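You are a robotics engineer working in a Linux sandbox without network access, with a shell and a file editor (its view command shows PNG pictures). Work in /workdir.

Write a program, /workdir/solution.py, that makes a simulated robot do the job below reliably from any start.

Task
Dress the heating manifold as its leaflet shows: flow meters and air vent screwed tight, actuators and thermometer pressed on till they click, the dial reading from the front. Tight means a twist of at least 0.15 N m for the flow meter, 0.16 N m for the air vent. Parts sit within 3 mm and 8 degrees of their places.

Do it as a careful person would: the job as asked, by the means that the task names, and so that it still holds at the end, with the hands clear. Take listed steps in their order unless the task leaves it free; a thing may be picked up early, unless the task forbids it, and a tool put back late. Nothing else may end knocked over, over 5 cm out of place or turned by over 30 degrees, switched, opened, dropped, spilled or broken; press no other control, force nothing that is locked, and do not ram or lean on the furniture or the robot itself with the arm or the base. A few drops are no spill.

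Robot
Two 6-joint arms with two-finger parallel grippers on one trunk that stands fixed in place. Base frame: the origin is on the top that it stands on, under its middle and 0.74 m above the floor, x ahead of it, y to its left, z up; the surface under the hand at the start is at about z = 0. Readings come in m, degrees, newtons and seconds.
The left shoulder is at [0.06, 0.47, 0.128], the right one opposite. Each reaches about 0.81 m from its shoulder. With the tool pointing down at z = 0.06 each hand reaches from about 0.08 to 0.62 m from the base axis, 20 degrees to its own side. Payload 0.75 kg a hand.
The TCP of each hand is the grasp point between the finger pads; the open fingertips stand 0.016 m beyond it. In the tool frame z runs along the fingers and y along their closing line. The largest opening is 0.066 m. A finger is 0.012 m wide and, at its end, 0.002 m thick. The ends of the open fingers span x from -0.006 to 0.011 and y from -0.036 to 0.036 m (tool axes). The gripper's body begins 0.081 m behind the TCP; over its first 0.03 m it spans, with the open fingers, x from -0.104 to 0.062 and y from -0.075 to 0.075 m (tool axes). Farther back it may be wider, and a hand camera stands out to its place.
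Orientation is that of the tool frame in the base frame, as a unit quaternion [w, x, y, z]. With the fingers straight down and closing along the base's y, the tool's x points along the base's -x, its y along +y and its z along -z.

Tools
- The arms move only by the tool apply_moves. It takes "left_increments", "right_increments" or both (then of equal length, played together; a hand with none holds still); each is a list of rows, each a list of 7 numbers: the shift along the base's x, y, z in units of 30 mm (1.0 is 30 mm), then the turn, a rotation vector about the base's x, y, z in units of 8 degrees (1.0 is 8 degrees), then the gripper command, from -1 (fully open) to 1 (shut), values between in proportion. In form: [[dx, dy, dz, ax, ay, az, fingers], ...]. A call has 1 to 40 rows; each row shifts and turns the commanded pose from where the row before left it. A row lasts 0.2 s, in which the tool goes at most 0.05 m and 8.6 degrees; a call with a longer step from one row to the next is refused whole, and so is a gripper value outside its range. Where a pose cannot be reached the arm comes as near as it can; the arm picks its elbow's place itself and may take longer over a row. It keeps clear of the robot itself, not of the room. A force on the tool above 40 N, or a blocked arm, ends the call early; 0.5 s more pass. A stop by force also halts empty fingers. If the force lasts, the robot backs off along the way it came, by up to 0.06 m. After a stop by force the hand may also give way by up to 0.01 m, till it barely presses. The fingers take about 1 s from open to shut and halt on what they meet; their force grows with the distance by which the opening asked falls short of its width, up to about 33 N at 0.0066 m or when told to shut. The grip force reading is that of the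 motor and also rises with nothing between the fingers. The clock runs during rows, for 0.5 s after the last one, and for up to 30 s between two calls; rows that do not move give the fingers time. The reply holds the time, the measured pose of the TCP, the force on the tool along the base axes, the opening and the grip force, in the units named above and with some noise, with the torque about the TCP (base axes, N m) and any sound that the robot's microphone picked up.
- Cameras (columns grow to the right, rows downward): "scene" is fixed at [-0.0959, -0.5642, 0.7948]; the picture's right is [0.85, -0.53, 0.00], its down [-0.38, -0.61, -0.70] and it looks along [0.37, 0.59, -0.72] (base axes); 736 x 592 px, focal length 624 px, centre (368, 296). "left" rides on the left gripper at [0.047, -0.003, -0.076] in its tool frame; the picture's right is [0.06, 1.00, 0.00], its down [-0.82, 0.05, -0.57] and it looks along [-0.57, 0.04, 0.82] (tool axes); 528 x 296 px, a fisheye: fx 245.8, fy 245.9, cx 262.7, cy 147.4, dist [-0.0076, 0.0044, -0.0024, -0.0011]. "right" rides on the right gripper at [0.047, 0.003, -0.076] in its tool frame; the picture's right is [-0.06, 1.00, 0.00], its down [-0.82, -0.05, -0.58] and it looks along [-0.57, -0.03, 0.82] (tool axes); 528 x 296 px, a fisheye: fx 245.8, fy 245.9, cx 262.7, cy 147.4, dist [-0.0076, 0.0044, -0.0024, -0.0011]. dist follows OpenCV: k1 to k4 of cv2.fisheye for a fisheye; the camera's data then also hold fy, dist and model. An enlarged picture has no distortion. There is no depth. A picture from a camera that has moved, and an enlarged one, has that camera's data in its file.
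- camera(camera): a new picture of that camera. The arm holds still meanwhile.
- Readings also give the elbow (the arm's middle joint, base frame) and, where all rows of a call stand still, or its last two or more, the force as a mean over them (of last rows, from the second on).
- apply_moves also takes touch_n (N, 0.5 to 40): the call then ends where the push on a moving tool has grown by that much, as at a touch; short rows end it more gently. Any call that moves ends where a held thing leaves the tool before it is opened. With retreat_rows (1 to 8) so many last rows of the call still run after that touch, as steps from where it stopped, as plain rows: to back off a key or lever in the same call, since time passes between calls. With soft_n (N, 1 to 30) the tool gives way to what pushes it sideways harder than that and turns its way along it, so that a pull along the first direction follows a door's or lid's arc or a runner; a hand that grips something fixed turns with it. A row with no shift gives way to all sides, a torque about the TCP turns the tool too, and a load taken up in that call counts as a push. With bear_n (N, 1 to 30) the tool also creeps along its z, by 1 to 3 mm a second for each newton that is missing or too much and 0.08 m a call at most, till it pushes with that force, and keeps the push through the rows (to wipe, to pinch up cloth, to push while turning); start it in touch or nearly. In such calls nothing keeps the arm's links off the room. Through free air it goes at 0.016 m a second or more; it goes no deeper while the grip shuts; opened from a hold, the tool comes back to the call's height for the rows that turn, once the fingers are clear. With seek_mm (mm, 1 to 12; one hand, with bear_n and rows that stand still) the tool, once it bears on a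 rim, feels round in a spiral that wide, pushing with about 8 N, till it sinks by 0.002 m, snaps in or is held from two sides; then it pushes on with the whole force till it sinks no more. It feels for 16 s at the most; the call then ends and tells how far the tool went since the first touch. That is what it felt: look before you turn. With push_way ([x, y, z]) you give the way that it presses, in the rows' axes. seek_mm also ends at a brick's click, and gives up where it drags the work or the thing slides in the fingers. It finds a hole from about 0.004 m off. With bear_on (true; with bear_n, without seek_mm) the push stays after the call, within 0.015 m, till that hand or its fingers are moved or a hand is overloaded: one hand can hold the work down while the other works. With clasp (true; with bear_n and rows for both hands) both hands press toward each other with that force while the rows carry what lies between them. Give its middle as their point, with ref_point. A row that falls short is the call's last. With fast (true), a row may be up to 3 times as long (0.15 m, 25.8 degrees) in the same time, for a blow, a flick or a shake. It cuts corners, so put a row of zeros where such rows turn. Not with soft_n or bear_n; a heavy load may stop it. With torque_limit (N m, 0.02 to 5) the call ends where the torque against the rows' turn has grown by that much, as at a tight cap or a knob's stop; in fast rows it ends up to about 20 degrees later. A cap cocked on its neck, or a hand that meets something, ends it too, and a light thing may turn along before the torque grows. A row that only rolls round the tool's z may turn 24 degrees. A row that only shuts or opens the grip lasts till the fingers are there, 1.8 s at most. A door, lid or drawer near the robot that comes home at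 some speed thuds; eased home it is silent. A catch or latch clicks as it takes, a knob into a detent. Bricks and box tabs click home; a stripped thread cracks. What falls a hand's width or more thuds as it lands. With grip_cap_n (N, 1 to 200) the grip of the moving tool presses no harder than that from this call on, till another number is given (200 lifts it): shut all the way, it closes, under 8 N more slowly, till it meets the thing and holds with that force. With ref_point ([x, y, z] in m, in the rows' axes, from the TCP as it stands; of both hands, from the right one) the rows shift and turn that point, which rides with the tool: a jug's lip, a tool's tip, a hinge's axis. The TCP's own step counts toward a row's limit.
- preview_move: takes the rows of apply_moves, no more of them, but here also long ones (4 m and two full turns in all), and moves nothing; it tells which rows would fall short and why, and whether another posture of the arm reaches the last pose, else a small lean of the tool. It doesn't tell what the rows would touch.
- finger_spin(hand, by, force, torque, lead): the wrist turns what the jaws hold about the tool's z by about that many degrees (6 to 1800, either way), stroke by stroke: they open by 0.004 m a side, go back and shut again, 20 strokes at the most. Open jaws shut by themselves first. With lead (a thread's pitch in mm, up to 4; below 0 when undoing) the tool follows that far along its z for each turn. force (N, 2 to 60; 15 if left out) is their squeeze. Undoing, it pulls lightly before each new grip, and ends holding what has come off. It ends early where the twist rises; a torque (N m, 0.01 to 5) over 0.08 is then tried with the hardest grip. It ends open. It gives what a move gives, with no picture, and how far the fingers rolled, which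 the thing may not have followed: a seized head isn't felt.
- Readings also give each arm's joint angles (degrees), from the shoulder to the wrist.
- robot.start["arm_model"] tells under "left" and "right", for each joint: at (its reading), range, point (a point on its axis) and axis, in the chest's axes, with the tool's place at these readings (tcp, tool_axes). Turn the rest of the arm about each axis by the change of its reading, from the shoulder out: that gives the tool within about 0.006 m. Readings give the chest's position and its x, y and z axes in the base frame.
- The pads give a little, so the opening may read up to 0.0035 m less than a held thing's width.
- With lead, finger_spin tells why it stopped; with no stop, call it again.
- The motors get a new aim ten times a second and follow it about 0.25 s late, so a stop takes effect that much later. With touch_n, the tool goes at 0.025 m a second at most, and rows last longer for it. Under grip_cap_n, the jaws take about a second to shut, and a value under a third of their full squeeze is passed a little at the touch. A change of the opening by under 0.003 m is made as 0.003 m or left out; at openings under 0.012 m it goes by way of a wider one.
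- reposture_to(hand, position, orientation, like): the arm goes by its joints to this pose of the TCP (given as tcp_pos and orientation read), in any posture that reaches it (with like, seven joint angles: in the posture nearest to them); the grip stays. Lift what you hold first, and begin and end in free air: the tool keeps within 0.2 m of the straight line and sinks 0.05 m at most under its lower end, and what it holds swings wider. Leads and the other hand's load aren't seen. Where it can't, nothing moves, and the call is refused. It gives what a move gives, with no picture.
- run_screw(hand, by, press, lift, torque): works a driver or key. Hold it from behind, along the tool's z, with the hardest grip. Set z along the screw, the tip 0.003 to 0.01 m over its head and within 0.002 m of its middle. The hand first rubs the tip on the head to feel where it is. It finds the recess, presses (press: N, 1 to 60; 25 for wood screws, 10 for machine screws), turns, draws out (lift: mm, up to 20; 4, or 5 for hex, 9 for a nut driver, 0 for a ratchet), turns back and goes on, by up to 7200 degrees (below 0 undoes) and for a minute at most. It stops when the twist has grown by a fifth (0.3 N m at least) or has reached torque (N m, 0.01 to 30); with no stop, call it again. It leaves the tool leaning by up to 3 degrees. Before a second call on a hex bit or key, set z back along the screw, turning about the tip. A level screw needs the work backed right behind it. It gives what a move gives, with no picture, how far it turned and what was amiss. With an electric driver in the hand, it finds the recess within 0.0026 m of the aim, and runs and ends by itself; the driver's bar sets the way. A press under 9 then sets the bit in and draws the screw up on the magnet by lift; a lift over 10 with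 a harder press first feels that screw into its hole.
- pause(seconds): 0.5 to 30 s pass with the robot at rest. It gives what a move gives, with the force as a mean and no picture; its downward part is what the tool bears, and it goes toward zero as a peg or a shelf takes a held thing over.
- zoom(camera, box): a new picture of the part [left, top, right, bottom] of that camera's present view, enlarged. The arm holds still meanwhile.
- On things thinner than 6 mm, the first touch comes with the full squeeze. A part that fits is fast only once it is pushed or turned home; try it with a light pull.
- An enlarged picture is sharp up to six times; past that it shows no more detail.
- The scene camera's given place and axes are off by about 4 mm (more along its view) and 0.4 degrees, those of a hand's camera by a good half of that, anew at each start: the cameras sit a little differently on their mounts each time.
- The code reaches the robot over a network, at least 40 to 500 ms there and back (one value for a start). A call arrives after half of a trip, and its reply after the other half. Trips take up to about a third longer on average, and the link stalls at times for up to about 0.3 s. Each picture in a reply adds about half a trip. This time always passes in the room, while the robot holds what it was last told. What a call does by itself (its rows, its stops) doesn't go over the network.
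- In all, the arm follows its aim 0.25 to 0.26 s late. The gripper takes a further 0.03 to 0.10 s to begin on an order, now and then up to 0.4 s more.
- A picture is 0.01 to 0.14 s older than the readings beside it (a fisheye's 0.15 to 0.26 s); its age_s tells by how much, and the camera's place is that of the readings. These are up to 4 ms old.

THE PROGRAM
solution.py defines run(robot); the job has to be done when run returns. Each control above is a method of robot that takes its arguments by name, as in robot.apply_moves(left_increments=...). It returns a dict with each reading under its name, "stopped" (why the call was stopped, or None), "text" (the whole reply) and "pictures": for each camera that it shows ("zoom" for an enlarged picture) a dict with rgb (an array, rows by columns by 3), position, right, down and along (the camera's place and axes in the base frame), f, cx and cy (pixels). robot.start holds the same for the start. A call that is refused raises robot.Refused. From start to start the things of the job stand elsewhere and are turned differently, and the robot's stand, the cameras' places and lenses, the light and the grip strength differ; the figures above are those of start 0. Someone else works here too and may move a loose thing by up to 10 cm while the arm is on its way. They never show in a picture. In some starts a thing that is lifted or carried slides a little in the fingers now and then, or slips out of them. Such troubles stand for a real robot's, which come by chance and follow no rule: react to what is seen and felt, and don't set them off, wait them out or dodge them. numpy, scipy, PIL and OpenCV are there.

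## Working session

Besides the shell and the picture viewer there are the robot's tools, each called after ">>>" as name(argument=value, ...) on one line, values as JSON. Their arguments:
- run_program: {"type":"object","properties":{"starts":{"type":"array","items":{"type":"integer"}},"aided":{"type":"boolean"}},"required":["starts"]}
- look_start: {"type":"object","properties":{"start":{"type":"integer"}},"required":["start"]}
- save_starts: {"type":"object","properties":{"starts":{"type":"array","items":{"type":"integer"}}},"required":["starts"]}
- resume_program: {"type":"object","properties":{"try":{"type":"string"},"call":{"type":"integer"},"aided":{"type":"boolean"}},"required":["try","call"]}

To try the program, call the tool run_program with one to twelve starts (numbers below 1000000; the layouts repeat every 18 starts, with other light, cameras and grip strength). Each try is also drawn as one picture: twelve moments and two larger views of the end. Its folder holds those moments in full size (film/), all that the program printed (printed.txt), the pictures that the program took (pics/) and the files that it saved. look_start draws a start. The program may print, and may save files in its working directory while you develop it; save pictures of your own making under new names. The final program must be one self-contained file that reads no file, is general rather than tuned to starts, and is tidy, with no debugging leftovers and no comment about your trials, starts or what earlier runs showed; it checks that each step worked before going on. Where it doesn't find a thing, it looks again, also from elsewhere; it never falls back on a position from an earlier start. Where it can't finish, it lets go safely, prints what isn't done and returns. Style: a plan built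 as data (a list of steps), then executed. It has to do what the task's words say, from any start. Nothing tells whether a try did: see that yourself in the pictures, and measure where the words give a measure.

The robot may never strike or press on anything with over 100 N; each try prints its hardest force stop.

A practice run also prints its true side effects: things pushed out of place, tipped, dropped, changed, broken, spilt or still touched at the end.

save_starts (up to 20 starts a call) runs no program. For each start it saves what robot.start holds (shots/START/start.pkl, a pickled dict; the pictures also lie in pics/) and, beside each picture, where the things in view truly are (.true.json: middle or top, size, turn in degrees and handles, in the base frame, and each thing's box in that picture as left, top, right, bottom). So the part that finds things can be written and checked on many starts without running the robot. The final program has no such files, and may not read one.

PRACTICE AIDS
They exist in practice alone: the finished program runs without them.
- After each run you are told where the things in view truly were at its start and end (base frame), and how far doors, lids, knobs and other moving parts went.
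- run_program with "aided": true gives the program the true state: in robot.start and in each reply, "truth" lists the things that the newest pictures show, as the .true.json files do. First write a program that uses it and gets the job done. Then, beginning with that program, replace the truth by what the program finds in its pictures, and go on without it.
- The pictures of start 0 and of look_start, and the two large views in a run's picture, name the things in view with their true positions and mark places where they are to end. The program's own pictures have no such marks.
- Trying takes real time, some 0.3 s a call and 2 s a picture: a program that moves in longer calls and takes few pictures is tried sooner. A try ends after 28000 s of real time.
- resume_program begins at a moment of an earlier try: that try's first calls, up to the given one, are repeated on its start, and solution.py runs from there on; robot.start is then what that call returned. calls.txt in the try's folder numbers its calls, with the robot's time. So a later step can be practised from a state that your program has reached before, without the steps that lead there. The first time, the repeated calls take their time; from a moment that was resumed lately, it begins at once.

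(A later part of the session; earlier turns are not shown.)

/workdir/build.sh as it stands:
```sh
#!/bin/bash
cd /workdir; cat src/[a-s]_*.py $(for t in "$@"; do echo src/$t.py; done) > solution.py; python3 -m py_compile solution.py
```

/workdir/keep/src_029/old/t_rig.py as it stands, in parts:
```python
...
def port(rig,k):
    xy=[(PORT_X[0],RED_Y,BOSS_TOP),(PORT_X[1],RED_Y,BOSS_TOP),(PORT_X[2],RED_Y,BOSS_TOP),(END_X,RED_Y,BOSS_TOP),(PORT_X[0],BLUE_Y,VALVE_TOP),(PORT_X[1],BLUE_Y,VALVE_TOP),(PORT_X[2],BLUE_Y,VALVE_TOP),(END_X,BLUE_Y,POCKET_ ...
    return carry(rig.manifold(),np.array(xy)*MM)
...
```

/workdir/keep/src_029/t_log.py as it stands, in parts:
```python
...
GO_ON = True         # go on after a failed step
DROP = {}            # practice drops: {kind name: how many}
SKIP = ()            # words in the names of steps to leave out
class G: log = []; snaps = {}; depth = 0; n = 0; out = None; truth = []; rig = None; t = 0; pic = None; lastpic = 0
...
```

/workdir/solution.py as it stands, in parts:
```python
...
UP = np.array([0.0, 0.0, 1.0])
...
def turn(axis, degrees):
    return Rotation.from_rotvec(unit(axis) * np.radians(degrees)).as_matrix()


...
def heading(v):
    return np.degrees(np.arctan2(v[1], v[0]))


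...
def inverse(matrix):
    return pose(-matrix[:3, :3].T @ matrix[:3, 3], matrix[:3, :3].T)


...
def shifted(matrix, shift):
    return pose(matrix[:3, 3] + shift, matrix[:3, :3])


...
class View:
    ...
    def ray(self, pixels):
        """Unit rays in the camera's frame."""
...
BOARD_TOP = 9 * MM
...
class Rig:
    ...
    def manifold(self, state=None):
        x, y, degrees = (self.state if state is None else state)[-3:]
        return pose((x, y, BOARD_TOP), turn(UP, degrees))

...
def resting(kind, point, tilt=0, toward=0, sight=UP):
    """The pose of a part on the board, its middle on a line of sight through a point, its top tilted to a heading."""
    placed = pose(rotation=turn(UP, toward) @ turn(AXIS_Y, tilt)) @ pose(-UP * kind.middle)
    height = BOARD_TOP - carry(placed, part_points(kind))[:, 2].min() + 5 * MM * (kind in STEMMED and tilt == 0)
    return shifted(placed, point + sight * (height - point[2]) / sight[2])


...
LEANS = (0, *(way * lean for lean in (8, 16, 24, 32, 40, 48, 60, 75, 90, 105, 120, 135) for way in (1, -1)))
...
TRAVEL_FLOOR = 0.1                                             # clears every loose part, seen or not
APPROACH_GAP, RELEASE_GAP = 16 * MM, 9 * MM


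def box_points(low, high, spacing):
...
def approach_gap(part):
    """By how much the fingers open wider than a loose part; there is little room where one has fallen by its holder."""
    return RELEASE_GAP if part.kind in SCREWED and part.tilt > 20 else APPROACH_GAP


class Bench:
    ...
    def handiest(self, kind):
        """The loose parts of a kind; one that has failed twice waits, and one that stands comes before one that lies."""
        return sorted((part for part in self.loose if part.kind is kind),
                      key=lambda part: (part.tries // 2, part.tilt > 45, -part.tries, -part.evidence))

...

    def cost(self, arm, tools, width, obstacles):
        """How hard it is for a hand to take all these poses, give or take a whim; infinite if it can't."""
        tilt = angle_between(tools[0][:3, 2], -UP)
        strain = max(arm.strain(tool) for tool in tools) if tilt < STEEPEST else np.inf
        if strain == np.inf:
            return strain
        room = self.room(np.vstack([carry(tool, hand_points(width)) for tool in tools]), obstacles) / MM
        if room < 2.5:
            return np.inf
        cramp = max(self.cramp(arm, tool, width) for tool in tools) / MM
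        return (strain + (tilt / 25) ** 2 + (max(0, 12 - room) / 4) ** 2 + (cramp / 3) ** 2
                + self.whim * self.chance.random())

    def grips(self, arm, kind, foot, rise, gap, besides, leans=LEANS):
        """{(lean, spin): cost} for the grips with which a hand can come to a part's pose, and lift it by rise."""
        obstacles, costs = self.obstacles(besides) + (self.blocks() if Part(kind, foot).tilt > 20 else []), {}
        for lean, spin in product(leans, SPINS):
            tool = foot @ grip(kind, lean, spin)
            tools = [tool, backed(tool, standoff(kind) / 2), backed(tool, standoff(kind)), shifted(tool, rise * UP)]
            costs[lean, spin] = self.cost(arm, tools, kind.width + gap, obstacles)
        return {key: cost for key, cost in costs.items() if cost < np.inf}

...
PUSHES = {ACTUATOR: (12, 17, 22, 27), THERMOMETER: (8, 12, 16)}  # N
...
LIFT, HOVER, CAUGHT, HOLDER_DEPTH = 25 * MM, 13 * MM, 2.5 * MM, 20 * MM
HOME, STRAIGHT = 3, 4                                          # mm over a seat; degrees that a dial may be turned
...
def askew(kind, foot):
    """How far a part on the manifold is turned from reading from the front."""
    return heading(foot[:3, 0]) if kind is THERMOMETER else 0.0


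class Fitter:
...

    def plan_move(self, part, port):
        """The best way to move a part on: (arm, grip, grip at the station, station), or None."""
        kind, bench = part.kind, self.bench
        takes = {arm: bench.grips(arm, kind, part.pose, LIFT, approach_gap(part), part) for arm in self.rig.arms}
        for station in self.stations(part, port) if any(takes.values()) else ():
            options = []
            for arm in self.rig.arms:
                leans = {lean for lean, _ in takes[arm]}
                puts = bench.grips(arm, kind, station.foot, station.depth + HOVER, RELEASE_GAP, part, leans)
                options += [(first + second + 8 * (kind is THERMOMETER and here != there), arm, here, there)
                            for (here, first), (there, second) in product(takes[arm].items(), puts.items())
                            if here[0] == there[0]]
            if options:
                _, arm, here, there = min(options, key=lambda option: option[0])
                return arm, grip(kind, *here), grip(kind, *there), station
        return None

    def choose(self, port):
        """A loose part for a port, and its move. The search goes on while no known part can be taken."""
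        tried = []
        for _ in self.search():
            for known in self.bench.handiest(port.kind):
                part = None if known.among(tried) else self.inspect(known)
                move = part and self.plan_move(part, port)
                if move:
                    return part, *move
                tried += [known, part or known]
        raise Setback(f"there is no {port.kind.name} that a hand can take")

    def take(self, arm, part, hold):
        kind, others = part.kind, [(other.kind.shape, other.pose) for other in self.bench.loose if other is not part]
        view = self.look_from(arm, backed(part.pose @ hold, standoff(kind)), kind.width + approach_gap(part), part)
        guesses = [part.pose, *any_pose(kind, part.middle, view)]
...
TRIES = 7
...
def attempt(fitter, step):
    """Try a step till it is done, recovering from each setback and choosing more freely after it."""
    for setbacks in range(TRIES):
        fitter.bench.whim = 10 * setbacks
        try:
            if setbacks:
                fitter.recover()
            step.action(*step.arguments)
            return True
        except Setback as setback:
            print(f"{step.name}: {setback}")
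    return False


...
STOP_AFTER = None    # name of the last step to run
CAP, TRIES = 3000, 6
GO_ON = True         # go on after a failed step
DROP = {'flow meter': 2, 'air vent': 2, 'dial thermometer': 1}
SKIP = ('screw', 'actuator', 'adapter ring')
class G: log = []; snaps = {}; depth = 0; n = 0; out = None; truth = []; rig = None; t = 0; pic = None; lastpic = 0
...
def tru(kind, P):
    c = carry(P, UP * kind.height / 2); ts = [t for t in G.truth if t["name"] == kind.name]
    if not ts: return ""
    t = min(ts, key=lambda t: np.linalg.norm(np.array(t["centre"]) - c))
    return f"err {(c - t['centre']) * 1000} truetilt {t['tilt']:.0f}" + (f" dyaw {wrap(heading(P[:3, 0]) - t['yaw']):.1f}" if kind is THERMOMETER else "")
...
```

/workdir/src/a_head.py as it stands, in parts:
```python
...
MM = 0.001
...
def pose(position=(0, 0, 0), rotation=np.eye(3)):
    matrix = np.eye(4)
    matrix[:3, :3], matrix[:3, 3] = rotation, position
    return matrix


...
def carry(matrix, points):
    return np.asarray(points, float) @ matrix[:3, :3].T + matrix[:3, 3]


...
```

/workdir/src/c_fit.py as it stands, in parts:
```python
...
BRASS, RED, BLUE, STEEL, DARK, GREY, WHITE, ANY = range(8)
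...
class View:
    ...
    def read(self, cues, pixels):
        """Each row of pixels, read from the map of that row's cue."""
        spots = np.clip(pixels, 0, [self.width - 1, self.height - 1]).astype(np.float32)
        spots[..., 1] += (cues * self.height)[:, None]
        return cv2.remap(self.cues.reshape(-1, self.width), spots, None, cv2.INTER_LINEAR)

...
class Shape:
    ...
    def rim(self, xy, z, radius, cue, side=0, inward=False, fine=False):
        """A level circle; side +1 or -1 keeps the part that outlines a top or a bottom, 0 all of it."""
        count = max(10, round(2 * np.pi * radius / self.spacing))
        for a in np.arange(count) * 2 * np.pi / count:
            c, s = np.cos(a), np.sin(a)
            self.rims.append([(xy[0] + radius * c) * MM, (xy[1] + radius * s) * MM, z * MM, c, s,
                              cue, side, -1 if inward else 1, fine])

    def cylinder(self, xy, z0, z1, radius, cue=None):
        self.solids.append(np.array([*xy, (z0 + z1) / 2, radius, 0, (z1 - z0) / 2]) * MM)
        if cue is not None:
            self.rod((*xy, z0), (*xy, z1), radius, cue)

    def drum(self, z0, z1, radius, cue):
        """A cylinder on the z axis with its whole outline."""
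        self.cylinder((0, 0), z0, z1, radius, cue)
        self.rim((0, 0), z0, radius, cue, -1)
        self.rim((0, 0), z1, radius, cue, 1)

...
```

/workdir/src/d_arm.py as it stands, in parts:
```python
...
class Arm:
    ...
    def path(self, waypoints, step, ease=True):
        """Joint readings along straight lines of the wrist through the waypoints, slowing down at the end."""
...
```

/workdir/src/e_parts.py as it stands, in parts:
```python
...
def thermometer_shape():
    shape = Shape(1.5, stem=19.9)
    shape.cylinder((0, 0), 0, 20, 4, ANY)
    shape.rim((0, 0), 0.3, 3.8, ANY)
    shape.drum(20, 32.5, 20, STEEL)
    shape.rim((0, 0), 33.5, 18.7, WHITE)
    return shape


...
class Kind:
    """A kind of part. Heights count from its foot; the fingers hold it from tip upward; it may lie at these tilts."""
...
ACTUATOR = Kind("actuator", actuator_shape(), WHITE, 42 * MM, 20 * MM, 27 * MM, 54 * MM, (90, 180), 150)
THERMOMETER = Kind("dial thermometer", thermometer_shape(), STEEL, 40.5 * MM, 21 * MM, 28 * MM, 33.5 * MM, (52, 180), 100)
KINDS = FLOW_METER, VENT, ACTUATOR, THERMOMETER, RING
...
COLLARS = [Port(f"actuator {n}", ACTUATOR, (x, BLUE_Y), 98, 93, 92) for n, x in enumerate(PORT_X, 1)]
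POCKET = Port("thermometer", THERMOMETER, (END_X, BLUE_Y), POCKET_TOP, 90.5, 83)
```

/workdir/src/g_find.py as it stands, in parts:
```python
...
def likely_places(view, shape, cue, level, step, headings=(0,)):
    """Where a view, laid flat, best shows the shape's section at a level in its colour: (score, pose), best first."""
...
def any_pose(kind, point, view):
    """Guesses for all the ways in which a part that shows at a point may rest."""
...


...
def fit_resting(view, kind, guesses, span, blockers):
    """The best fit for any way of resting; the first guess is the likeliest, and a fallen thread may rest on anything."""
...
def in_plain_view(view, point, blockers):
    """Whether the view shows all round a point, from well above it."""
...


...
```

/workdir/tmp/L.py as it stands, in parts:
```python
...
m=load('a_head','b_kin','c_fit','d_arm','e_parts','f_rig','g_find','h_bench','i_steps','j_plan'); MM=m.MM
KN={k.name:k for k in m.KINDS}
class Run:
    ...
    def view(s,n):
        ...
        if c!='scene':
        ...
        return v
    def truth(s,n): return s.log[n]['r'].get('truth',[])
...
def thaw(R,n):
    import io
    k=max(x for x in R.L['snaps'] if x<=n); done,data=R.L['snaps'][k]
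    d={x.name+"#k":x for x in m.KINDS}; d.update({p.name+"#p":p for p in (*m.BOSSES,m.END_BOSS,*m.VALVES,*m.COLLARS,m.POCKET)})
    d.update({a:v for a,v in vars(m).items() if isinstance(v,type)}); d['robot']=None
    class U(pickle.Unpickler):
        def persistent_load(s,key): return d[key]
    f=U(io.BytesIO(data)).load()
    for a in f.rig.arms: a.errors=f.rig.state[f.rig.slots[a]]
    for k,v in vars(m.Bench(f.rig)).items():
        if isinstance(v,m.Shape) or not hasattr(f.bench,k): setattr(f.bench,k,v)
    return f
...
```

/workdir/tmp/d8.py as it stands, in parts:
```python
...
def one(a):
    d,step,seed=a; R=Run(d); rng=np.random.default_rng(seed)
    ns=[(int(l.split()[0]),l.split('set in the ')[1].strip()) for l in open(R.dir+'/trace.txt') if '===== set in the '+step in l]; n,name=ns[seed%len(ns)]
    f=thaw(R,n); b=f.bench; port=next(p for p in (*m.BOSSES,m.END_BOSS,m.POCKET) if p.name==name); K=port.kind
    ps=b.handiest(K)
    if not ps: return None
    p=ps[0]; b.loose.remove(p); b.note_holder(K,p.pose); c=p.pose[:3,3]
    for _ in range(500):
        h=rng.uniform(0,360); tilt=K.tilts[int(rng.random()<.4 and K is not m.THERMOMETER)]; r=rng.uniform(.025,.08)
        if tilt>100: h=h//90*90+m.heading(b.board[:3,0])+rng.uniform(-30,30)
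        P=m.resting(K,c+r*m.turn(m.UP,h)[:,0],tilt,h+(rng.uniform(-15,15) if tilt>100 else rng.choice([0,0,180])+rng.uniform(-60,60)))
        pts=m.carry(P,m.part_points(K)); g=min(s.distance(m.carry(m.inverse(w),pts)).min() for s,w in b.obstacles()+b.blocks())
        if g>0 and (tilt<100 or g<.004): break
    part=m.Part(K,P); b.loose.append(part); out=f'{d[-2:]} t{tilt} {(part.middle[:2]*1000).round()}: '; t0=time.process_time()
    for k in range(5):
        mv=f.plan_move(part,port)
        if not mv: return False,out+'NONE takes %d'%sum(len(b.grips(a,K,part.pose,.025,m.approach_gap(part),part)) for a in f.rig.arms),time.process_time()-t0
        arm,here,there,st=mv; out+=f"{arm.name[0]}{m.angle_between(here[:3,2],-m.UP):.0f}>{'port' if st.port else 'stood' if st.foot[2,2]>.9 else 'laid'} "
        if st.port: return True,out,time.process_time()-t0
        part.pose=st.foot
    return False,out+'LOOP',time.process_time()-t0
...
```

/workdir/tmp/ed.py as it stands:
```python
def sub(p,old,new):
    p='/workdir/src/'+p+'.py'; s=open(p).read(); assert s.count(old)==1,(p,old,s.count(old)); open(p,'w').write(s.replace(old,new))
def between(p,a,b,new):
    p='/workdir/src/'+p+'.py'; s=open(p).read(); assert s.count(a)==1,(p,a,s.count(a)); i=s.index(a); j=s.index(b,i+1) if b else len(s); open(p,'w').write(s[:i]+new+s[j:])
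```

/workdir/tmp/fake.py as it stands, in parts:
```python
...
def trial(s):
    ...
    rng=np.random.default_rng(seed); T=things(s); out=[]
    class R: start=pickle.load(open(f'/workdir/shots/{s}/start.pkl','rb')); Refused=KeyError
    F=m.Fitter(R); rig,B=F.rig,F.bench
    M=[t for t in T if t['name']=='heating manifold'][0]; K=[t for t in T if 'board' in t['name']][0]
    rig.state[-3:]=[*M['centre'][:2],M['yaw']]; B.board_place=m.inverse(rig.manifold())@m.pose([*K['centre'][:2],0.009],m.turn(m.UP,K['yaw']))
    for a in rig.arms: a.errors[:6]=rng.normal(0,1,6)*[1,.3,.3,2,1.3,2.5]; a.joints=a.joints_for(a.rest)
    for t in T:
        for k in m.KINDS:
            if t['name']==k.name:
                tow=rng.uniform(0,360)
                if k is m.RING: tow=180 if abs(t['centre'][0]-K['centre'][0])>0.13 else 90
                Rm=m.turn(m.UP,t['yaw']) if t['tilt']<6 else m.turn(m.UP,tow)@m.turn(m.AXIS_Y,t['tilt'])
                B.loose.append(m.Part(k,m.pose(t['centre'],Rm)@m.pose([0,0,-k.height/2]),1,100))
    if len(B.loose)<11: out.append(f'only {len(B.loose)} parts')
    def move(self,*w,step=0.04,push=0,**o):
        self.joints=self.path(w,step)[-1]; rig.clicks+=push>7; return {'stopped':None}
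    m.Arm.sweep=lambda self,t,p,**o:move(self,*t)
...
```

View /workdir/tmp/o.png

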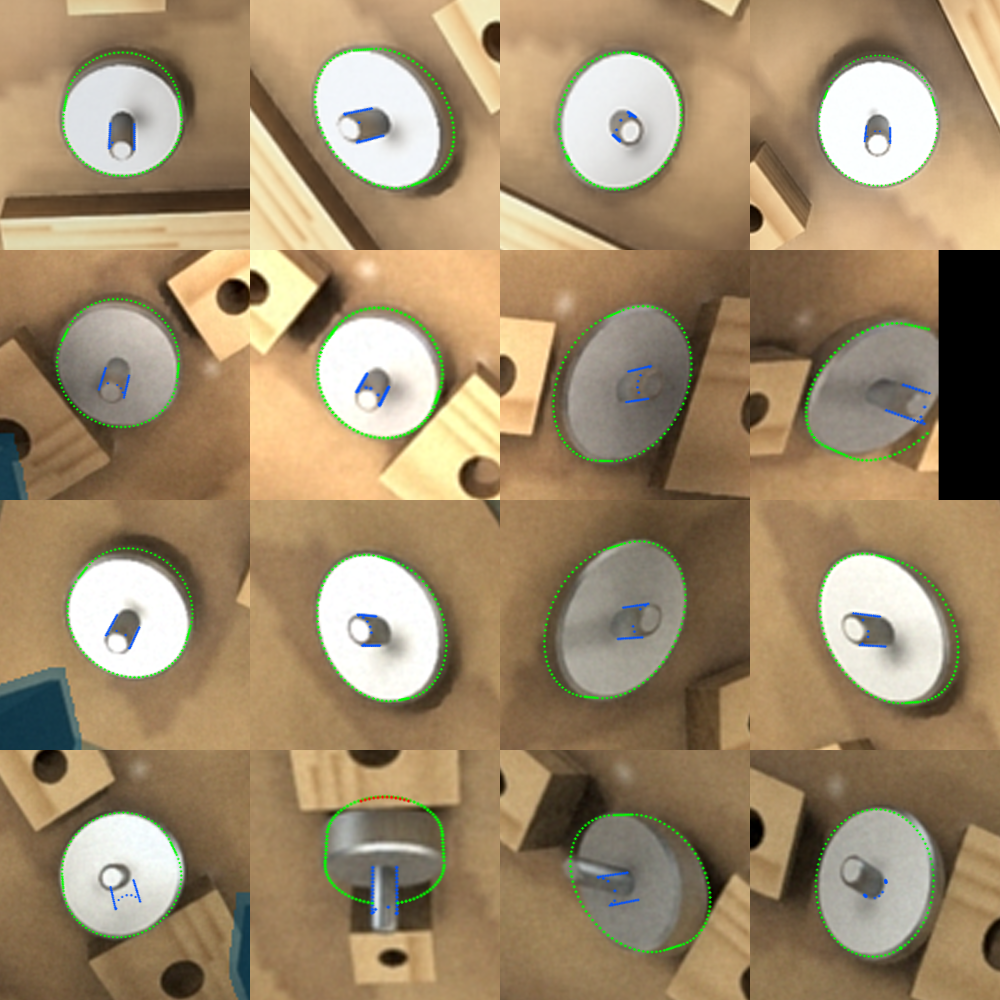

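```bash
cd /workdir/tmp && export OMP_NUM_THREADS=1 && cp -r ../src ../keep/src_032b && python3 - <<'E'
from ed import *
sub('e_parts','''    shape.rim((0, 0), 0.3, 3.8, ANY)
    shape.drum(20, 32.5, 20, STEEL)
''','''    shape.rim((0, 0), 0, 3.8, ANY)
    shape.cylinder((0, 0), 20, 32.5, 20, STEEL)
    shape.rim((0, 0), 20, 20, STEEL)
    shape.rim((0, 0), 32.5, 20, STEEL, 1)
''')
sub('e_parts','''THERMOMETER = Kind("dial thermometer", thermometer_shape(), STEEL, 40.5 * MM, 21 * MM, 28 * MM, 33.5 * MM, (52, 180), 100)''',
'''THERMOMETER = Kind("thermometer", thermometer_shape(), STEEL, 40.5 * MM, 21 * MM, 24 * MM, 33.5 * MM, (52, 180), 100)'''.replace('"thermometer"','"dial thermometer"'))
E
timeout 500 python3 d12.py; cat d5.py
```

```text
73 263 dist 0.24 patch [(0, 1.03)] tilt 180/180 sup 0.78 ev 109
73 274 dist 0.34 patch [(0, 1.14)] tilt 179/180 sup 0.78 ev 106
73 277 dist 0.32 patch [(0, 1.0)] tilt 178/180 sup 0.92 ev 149
73 280 dist 0.20 patch [(0, 0.98)] tilt 179/180 sup 0.82 ev 119
73 300 dist 0.36 patch [(0, 1.02)] tilt 180/180 sup 0.72 ev 89
73 309 dist 0.39 patch [(2, 1.01)] tilt 179/180 sup 0.75 ev 96
76 233 dist 0.24 patch [(1, 1.01)] tilt 178/180 sup 0.76 ev 100
76 239 dist 0.33 patch [(0, 1.1)] tilt 180/180 sup 0.80 ev 117
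76 242 dist 0.33 patch [(0, 1.02)] tilt 179/180 sup 0.61 ev 43
76 262 dist 0.39 patch [(0, 0.83)] tilt 178/180 sup 0.77 ev 98
76 271 dist 0.37 patch [(1, 1.0)] tilt 180/180 sup 0.75 ev 99
76 275 dist 0.60 patch [(3, 0.78)] tilt 179/180 sup 0.74 ev 107
89 277 dist 0.24 patch [(0, 1.18)] tilt 179/180 sup 0.83 ev 132
89 283 dist 0.33 patch [(0, 1.29)] tilt 179/180 sup 0.78 ev 104
89 306 dist 0.34 patch [(0, 0.98)] tilt 179/180 sup 0.82 ev 130
89 315 dist 0.34 patch [(1, 1.07)] tilt 179/180 sup 0.78 ev 108
82 237 dist 0.23 patch [(0, 1.3)] tilt 177/157 sup 0.59 ev 27
82 243 dist 0.32 patch [(2, 0.83)] tilt 0/157 sup 0.00 ev 0
82 246 dist 0.34 patch [(2, 0.87)] tilt 0/157 sup 0.00 ev 0
82 249 dist 0.30 patch [(0, 1.04)] tilt 176/157 sup 0.77 ev 75
82 269 dist 0.33 patch [(0, 1.12)] tilt 177/157 sup 0.65 ev 54
from L import *
from multiprocessing import Pool
import collections
S=[c for c in pickle.load(open('drop2.pkl','rb')) if len(sys.argv)<2 or sys.argv[1] in c['kind']]
def one(c):
    v=cview(c); K=KN[c['kind']]; bl=[(m.MANIFOLD,c['M'])]; t=c['true']; t0=time.process_time()
    pl=[(s,p[:3,3]+m.UP*K.middle) for s,p in m.likely_places(v,K.shape,K.colour,K.middle,2*MM)]
    pl=[(s,p) for s,p in pl if m.in_plain_view(v,p,bl)]
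    near=[(i,s,p) for i,(s,p) in enumerate(pl) if np.linalg.norm((p-t['centre'])[:2])<.035]
    if not near: return None
    i,s,p=near[0]; r=m.fit_resting(v,K,m.any_pose(K,p,v),17*MM,bl)
    return i,s,(p-t['centre'])*1000,r.pose,r.support,r.evidence,time.process_time()-t0
res=Pool(2).map(one,S); ims=[];lab=[]; G=collections.defaultdict(list)
for c,r in zip(S,res):
    t=c['true']; K=KN[c['kind']]; key=c['kind'][:4]+str(t['tilt']//15*15); tag=f"{c['run'][-2:]}:{c['n']}"
    if r is None: G[key].append(tag+' nopatch'); continue
    e=(m.carry(r[3],m.UP*K.height/2)-t['centre'])*1000; dt=m.angle_between(r[3][:3,2],m.UP)-t['tilt']
    ok=np.linalg.norm(e)<15 and abs(dt)<12 and r[5]>K.least_evidence and r[0]<8 and r[1]>.22
    G[key].append((r[5],dt,e[2]) if ok else f"{tag} p{r[0]}/{r[1]:.2f}/{np.hypot(*r[2][:2]):.0f} ev{r[5]:.0f} dt{dt:.0f} e{np.linalg.norm(e):.0f}")
    if not ok: v=cview(c); ims.append(crop(v,t['centre'],None,[(K.shape,m.inverse(v.pose)@r[3])],220,60)); lab.append(tag)
for k,v in sorted(G.items()):
    ok=np.array([x for x in v if not isinstance(x,str)]).reshape(-1,3)
    print(k,len(ok),'/',len(v),*(('ev',np.percentile(ok[:,0],[0,50]).round(),'dtilt',ok[:,1].mean().round(1),ok[:,1].std().round(1),'dz',ok[:,2].mean().round(1),ok[:,2].std().round(1)) if len(ok) else ()),'|','; '.join([x for x in v if isinstance(x,str)][:8]))
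print('cpu',np.mean([r[-1] for r in res if r]))
if ims: sheet(ims[:18],'o.png',6,lab)
```

```bash
cd /workdir/tmp && export OMP_NUM_THREADS=1 && cat ../dev.py | head -20; cat > d13.py <<'E'
"""normal thermometers: fit from the colour patch in survey and close views"""
from L import *
from multiprocessing import Pool
K=m.THERMOMETER
def one(d):
    R=Run(os.path.basename(d)); L=open(R.dir+'/trace.txt').read().split('\n'); out=[]
    a=[int(l.split()[0]) for l in L if '===== find the parts' in l][0]; b=[int(l.split()[0]) for l in L if '===== set in the flow' in l][0]
    c0=[int(l.split()[0]) for l in L if '===== set in the thermo' in l][0]
    ns=[k for k,e in R.log.items() if e['r']['pictures'] and a<k<=b]+[k for k,e in R.log.items() if e['r']['pictures'] and k>c0][:2]
    for n in ns:
        ts=[t for t in R.truth(n) if 'thermo' in t['name'] and 'dial' in t['name']]
        if not ts: continue
        fx=[(m.MANIFOLD,R.log[n]['manifold'])]
        t=ts[0]; v=R.view(n); c=np.array(t['centre'])
        if not m.in_plain_view(v,c,fx): continue
        pl=[(s,p[:3,3]+m.UP*K.middle) for s,p in m.likely_places(v,K.shape,K.colour,K.middle,2*MM)]
        near=[p for s,p in pl if np.linalg.norm((p-c)[:2])<.035]
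        if not near: out.append((0,0,0,0,0,t['tilt'])); continue
        part=m.fit_resting(v,K,m.any_pose(K,near[0],v),17*MM,fx); e=np.linalg.norm(m.carry(part.pose,m.UP*K.height/2)-c)*1000
        out.append((part.evidence>100 and e<15 and abs(part.tilt-t['tilt'])<12,part.evidence,e,abs(part.tilt-t['tilt']),np.linalg.norm(v.pose[:3,3]-c),t['tilt']))
    return out
r=np.array([x for o in Pool(2).map(one,sorted(glob.glob('/workdir/runs/029_start*'))) for x in o],float)
for name,k in (('standing',r[:,5]<20),('lying',r[:,5]>=20)):
    print(name,r[k,0].sum(),k.sum(),'median ev/err/dtilt',np.median(r[k,1:4],0)); print(r[k&(r[:,0]==0)].round(1))
E
timeout 500 python3 d13.py
```

```text
import sys, json, pickle, glob, time, os
import numpy as np, cv2
from PIL import Image
np.set_printoptions(suppress=True, precision=2, linewidth=200)
def load(*names):
    g={'__name__':'sol'}
    import types
    m=types.ModuleType('sol'); sys.modules['sol']=m
    exec(compile(''.join(open(f'/workdir/src/{n}.py').read() for n in names),'sol','exec'),m.__dict__)
    return m
def pic(png):
    d=json.load(open(png[:-4]+'.json')); d['rgb']=np.array(Image.open(png).convert('RGB')); return d
COL=[(255,0,255),(0,255,255),(255,255,0),(0,255,0),(255,128,0),(255,160,160),(255,0,0),(0,80,255)]
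def draw(view,items,scale=2,img=None):
    if img is None:
        img=view.rgb.copy(); img[view.hidden]=img[view.hidden]//2+np.array([0,40,60],np.uint8)
        img=cv2.resize(img,None,fx=scale,fy=scale,interpolation=cv2.INTER_CUBIC)
    for it in items:
        shape,placed=it[:2]
        o=shape.outline(view,placed,it[2] if len(it)>2 else ())
standing 37.0 39 median ev/err/dtilt [253.9   5.4   1.7]
[[  0.  283.3   9.8  23.8   0.3   0. ]
 [  0.   95.1  12.6  45.9   0.3   4. ]]
lying 7.0 8 median ev/err/dtilt [187.3   6.1   0.9]
[[ 0.   0.  11.2 51.   0.1 51. ]]
```

```bash
cd /workdir/tmp && export OMP_NUM_THREADS=1 && sed -i "s#open(f'/workdir/src/{n}.py')#open(os.environ.get('SRC','/workdir/src')+f'/{n}.py')#" ../dev.py && SRC=/workdir/keep/src_032b timeout 500 python3 d13.py; python3 - <<'E'
from ed import *
import re
s=open('d8.py').read()
s=s.replace("tilt=K.tilts[int(rng.random()<.4 and K is not m.THERMOMETER)]","tilt=K.tilts[int(rng.random()<(.8 if K is m.THERMOMETER else .4))]").replace("if g>0 and (tilt<100 or g<.004): break","if g>0 and (tilt<100 or tilt==180 or g<.004): break").replace("if tilt>100: h=","if 100<tilt<180: h=")
open('d8.py','w').write(s)
E
timeout 280 python3 d8.py thermo 2 v
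```

```text
standing 37.0 39 median ev/err/dtilt [253.1   5.7   2.1]
[[  0.  277.5  10.   23.7   0.3   0. ]
 [  0.   92.8  12.6  45.9   0.3   4. ]]
lying 8.0 8 median ev/err/dtilt [195.8   5.7   0.6]
[]
22 24 2.501947320041667 Counter({'laid port': 16, 'port': 6, 'NONE takes 0': 2})
36 t52 [ 302. -383.]: r24>port 
36 t52 [ 247. -331.]: r24>port 
38 t180 [ 300. -365.]: r135>laid r48>port 
38 t180 [ 343. -353.]: r135>laid r48>port 
39 t180 [ 239. -349.]: r135>laid r48>port 
39 t180 [ 339. -328.]: r135>laid r48>port 
42 t180 [ 266. -370.]: r135>laid r48>port 
42 t180 [ 252. -304.]: r135>laid r48>port 
43 t180 [ 284. -289.]: r135>laid r40>port 
43 t180 [ 239. -349.]: r135>laid r48>port 
46 t52 [ 231. -466.]: r40>port 
46 t180 [ 335. -442.]: NONE takes 0
47 t52 [ 268. -391.]: r24>port 
47 t180 [ 297. -400.]: r135>laid r48>port 
48 t180 [ 318. -348.]: r135>laid r48>port 
48 t52 [ 346. -359.]: r24>port 
49 t180 [ 250. -284.]: r135>laid r48>port 
49 t180 [ 311. -308.]: r135>laid r48>port 
51 t180 [ 321. -354.]: r135>laid r40>port 
51 t52 [ 239. -400.]: r32>port 
52 t180 [ 229. -323.]: NONE takes 0
52 t180 [ 253. -339.]: r135>laid r48>port 
53 t180 [ 278. -283.]: r135>laid r48>port 
53 t180 [ 322. -369.]: r135>laid r48>port 
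```

```bash
cd /workdir/tmp && export OMP_NUM_THREADS=1 && python3 - <<'E'
from ed import *
sub('h_bench','''APPROACH_GAP, RELEASE_GAP = 16 * MM, 9 * MM
''','''APPROACH_GAP, RELEASE_GAP = 16 * MM, 9 * MM
ROOM, BRUSH = 2.5, -2.5                                        # mm between a hand and anything; as a last resort
''')
sub('h_bench','def cost(self, arm, tools, width, obstacles):','def cost(self, arm, tools, width, obstacles, least=ROOM):')
sub('h_bench','if room < 2.5:','if room < least:')
sub('h_bench','def grips(self, arm, kind, foot, rise, gap, besides, leans=LEANS):','def grips(self, arm, kind, foot, rise, gap, besides, leans=LEANS, least=ROOM):')
sub('h_bench','costs[lean, spin] = self.cost(arm, tools, kind.width + gap, obstacles)','costs[lean, spin] = self.cost(arm, tools, kind.width + gap, obstacles, least)')
sub('i_steps','def plan_move(self, part, port):','def plan_move(self, part, port, least=ROOM):')
sub('i_steps','''        takes = {arm: bench.grips(arm, kind, part.pose, LIFT, approach_gap(part), part) for arm in self.rig.arms}
''','''        takes = {arm: bench.grips(arm, kind, part.pose, LIFT, approach_gap(part), part, least=least)
                 for arm in self.rig.arms}
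''')
sub('i_steps','''        """A loose part for a port, and its move. The search goes on while no known part can be taken."""''',
'''        """A loose part for a port, and its move. The search goes on while no known part can be taken freely."""''')
sub('i_steps','''                tried += [known, part or known]
''','''                tried += [known, part or known]
        for part in self.bench.handiest(port.kind):
            move = self.plan_move(part, port, BRUSH)
            if move:
                return part, *move
''')
sub('j_plan','''        except Setback as setback:
''','''        except (Setback, ArithmeticError, ValueError) as setback:
''')
sub('t_log',"CAP, TRIES = 3000, 6","CAP, TRIES = 5000, 7")
sub('t_log',"DROP = {'flow meter': 2, 'air vent': 2, 'dial thermometer': 1}","DROP = {}")
sub('t_log',"SKIP = ('screw', 'actuator', 'adapter ring')","SKIP = ()")
sub('t_log',"GO_ON = True ","GO_ON = False")
E
cd .. && ./build.sh && awk 'length>120{print NR": "length": "$0}' solution.py
```

```text
258: 123:             ends = (np.linalg.norm(eye[:2] + np.clip(at, 0, 1)[..., None] * ray[..., :2], axis=-1) for at in (first, last))
770: 122: THERMOMETER = Kind("dial thermometer", thermometer_shape(), STEEL, 40.5 * MM, 21 * MM, 24 * MM, 33.5 * MM, (52, 180), 100)
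1065: 122:     """The best fit for any way of resting; the first guess is the likeliest, and a fallen thread may rest on anything."""
1174: 121:         self.board_place = inverse(self.rig.manifold()) @ pose([*seen[:2, 3], BOARD_TOP], turn(UP, heading(seen[:3, 0])))
1177: 121:         """The loose parts of a kind; one that has failed twice waits, and one that stands comes before one that lies."""
1664: 122:             above, entering, home = (shifted(tool, aside + height * UP) for height in (depth + 4 * MM, depth - 6 * MM, 0))
1683: 121:         """Whether the load is truly in its port: a push fit that stands straight has to click, all else is looked at."""
1685: 121:         if load.kind in PUSHES and abs(askew(load.kind, inverse(self.rig.manifold()) @ arm.tool @ load.held)) < STRAIGHT:
```

```bash
cd /workdir/tmp && export OMP_NUM_THREADS=1 && python3 - <<'E'
from ed import *
sub('c_fit','''            ends = (np.linalg.norm(eye[:2] + np.clip(at, 0, 1)[..., None] * ray[..., :2], axis=-1) for at in (first, last))
            hit &= np.maximum(*ends) > self.bore + 0.2 * MM
''','''            ends = eye[:2] + np.clip([first, last], 0, 1)[..., None] * ray[..., :2]
            hit &= np.linalg.norm(ends, axis=-1).max(0) > self.bore + 0.2 * MM
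''')
sub('e_parts','''THERMOMETER = Kind("dial thermometer", thermometer_shape(), STEEL, 40.5 * MM, 21 * MM, 24 * MM, 33.5 * MM, (52, 180), 100)''',
'''THERMOMETER = Kind("thermometer", thermometer_shape(), STEEL, 40.5 * MM, 21 * MM, 24 * MM, 33.5 * MM, (52, 180), 100)''')
sub('g_find','''"""The best fit for any way of resting; the first guess is the likeliest, and a fallen thread may rest on anything."""''',
'''"""The best fit for any way of resting. The first guess is the likeliest; a fallen thread may be propped up."""''')
sub('h_bench','''        self.board_place = inverse(self.rig.manifold()) @ pose([*seen[:2, 3], BOARD_TOP], turn(UP, heading(seen[:3, 0])))
''','''        level = pose([*seen[:2, 3], BOARD_TOP], turn(UP, heading(seen[:3, 0])))
        self.board_place = inverse(self.rig.manifold()) @ level
''')
sub('h_bench','''"""The loose parts of a kind; one that has failed twice waits, and one that stands comes before one that lies."""''',
'''"""The loose parts of a kind; one that has failed twice waits, and those that stand come first."""''')
sub('i_steps','''            above, entering, home = (shifted(tool, aside + height * UP) for height in (depth + 4 * MM, depth - 6 * MM, 0))
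''','''            above, entering, home = (shifted(tool, aside + z * UP) for z in (depth + 4 * MM, depth - 6 * MM, 0))
''')
sub('i_steps','''        """Whether the load is truly in its port: a push fit that stands straight has to click, all else is looked at."""
        arm, load = self.arm, self.load
        if load.kind in PUSHES and abs(askew(load.kind, inverse(self.rig.manifold()) @ arm.tool @ load.held)) < STRAIGHT:
''','''        """Whether the load is in its port: a push fit that stands straight has to click, all else is looked at."""
        arm, load = self.arm, self.load
        straight = abs(askew(load.kind, inverse(self.rig.manifold()) @ arm.tool @ load.held)) < STRAIGHT
        if load.kind in PUSHES and straight:
''')
sub('t_log','''ts = [t for t in G.truth if t["name"] == kind.name]''','''ts = [t for t in G.truth if t["name"].endswith(kind.name)]''')
s=open('L.py').read().replace("KN={k.name:k for k in m.KINDS}","KN={k.name:k for k in m.KINDS}; KN['dial thermometer']=m.THERMOMETER").replace("d['robot']=None","d['robot']=None; d['dial thermometer#k']=m.THERMOMETER"); open('L.py','w').write(s)
s=open('fake.py').read().replace("if t['name']==k.name:","if t['name'].endswith(k.name):"); open('fake.py','w').write(s)
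E
cd .. && ./build.sh && awk 'length>120{print NR": "length": "$0}' solution.py; cd tmp; timeout 300 python3 fake.py 15 17; timeout 200 python3 d13.py; cd ..; ./build.sh t_log
```

```text
15: 19s flo1:r16 (l0 310) flo2:r8 (r8 150) flo3:r0 (r0 310) airt:r0 (r0 310) ada3:l16 ada2:l0 ada1:l16 act3:l16 act2:l0 act1:l48>up act1:l0 ther:r0
17: 23s flo1:r24 (l0 310) flo2:r8 (r16 130) flo3:r0 (r0 310) airt:r0 (r0 310) ada3:l24 ada2:l0 ada1:l24 act3:l48>up act3:l16 act2:l90>lay act2:l48>up act2:l0 act1:l48>up act1:l0 ther:r0
standing 37.0 39 median ev/err/dtilt [253.9   5.4   1.7]
[[  0.  283.3   9.8  23.8   0.3   0. ]
 [  0.   95.1  12.6  45.9   0.3   4. ]]
lying 7.0 8 median ev/err/dtilt [187.3   6.1   0.9]
[[ 0.   0.  11.2 51.   0.1 51. ]]
```

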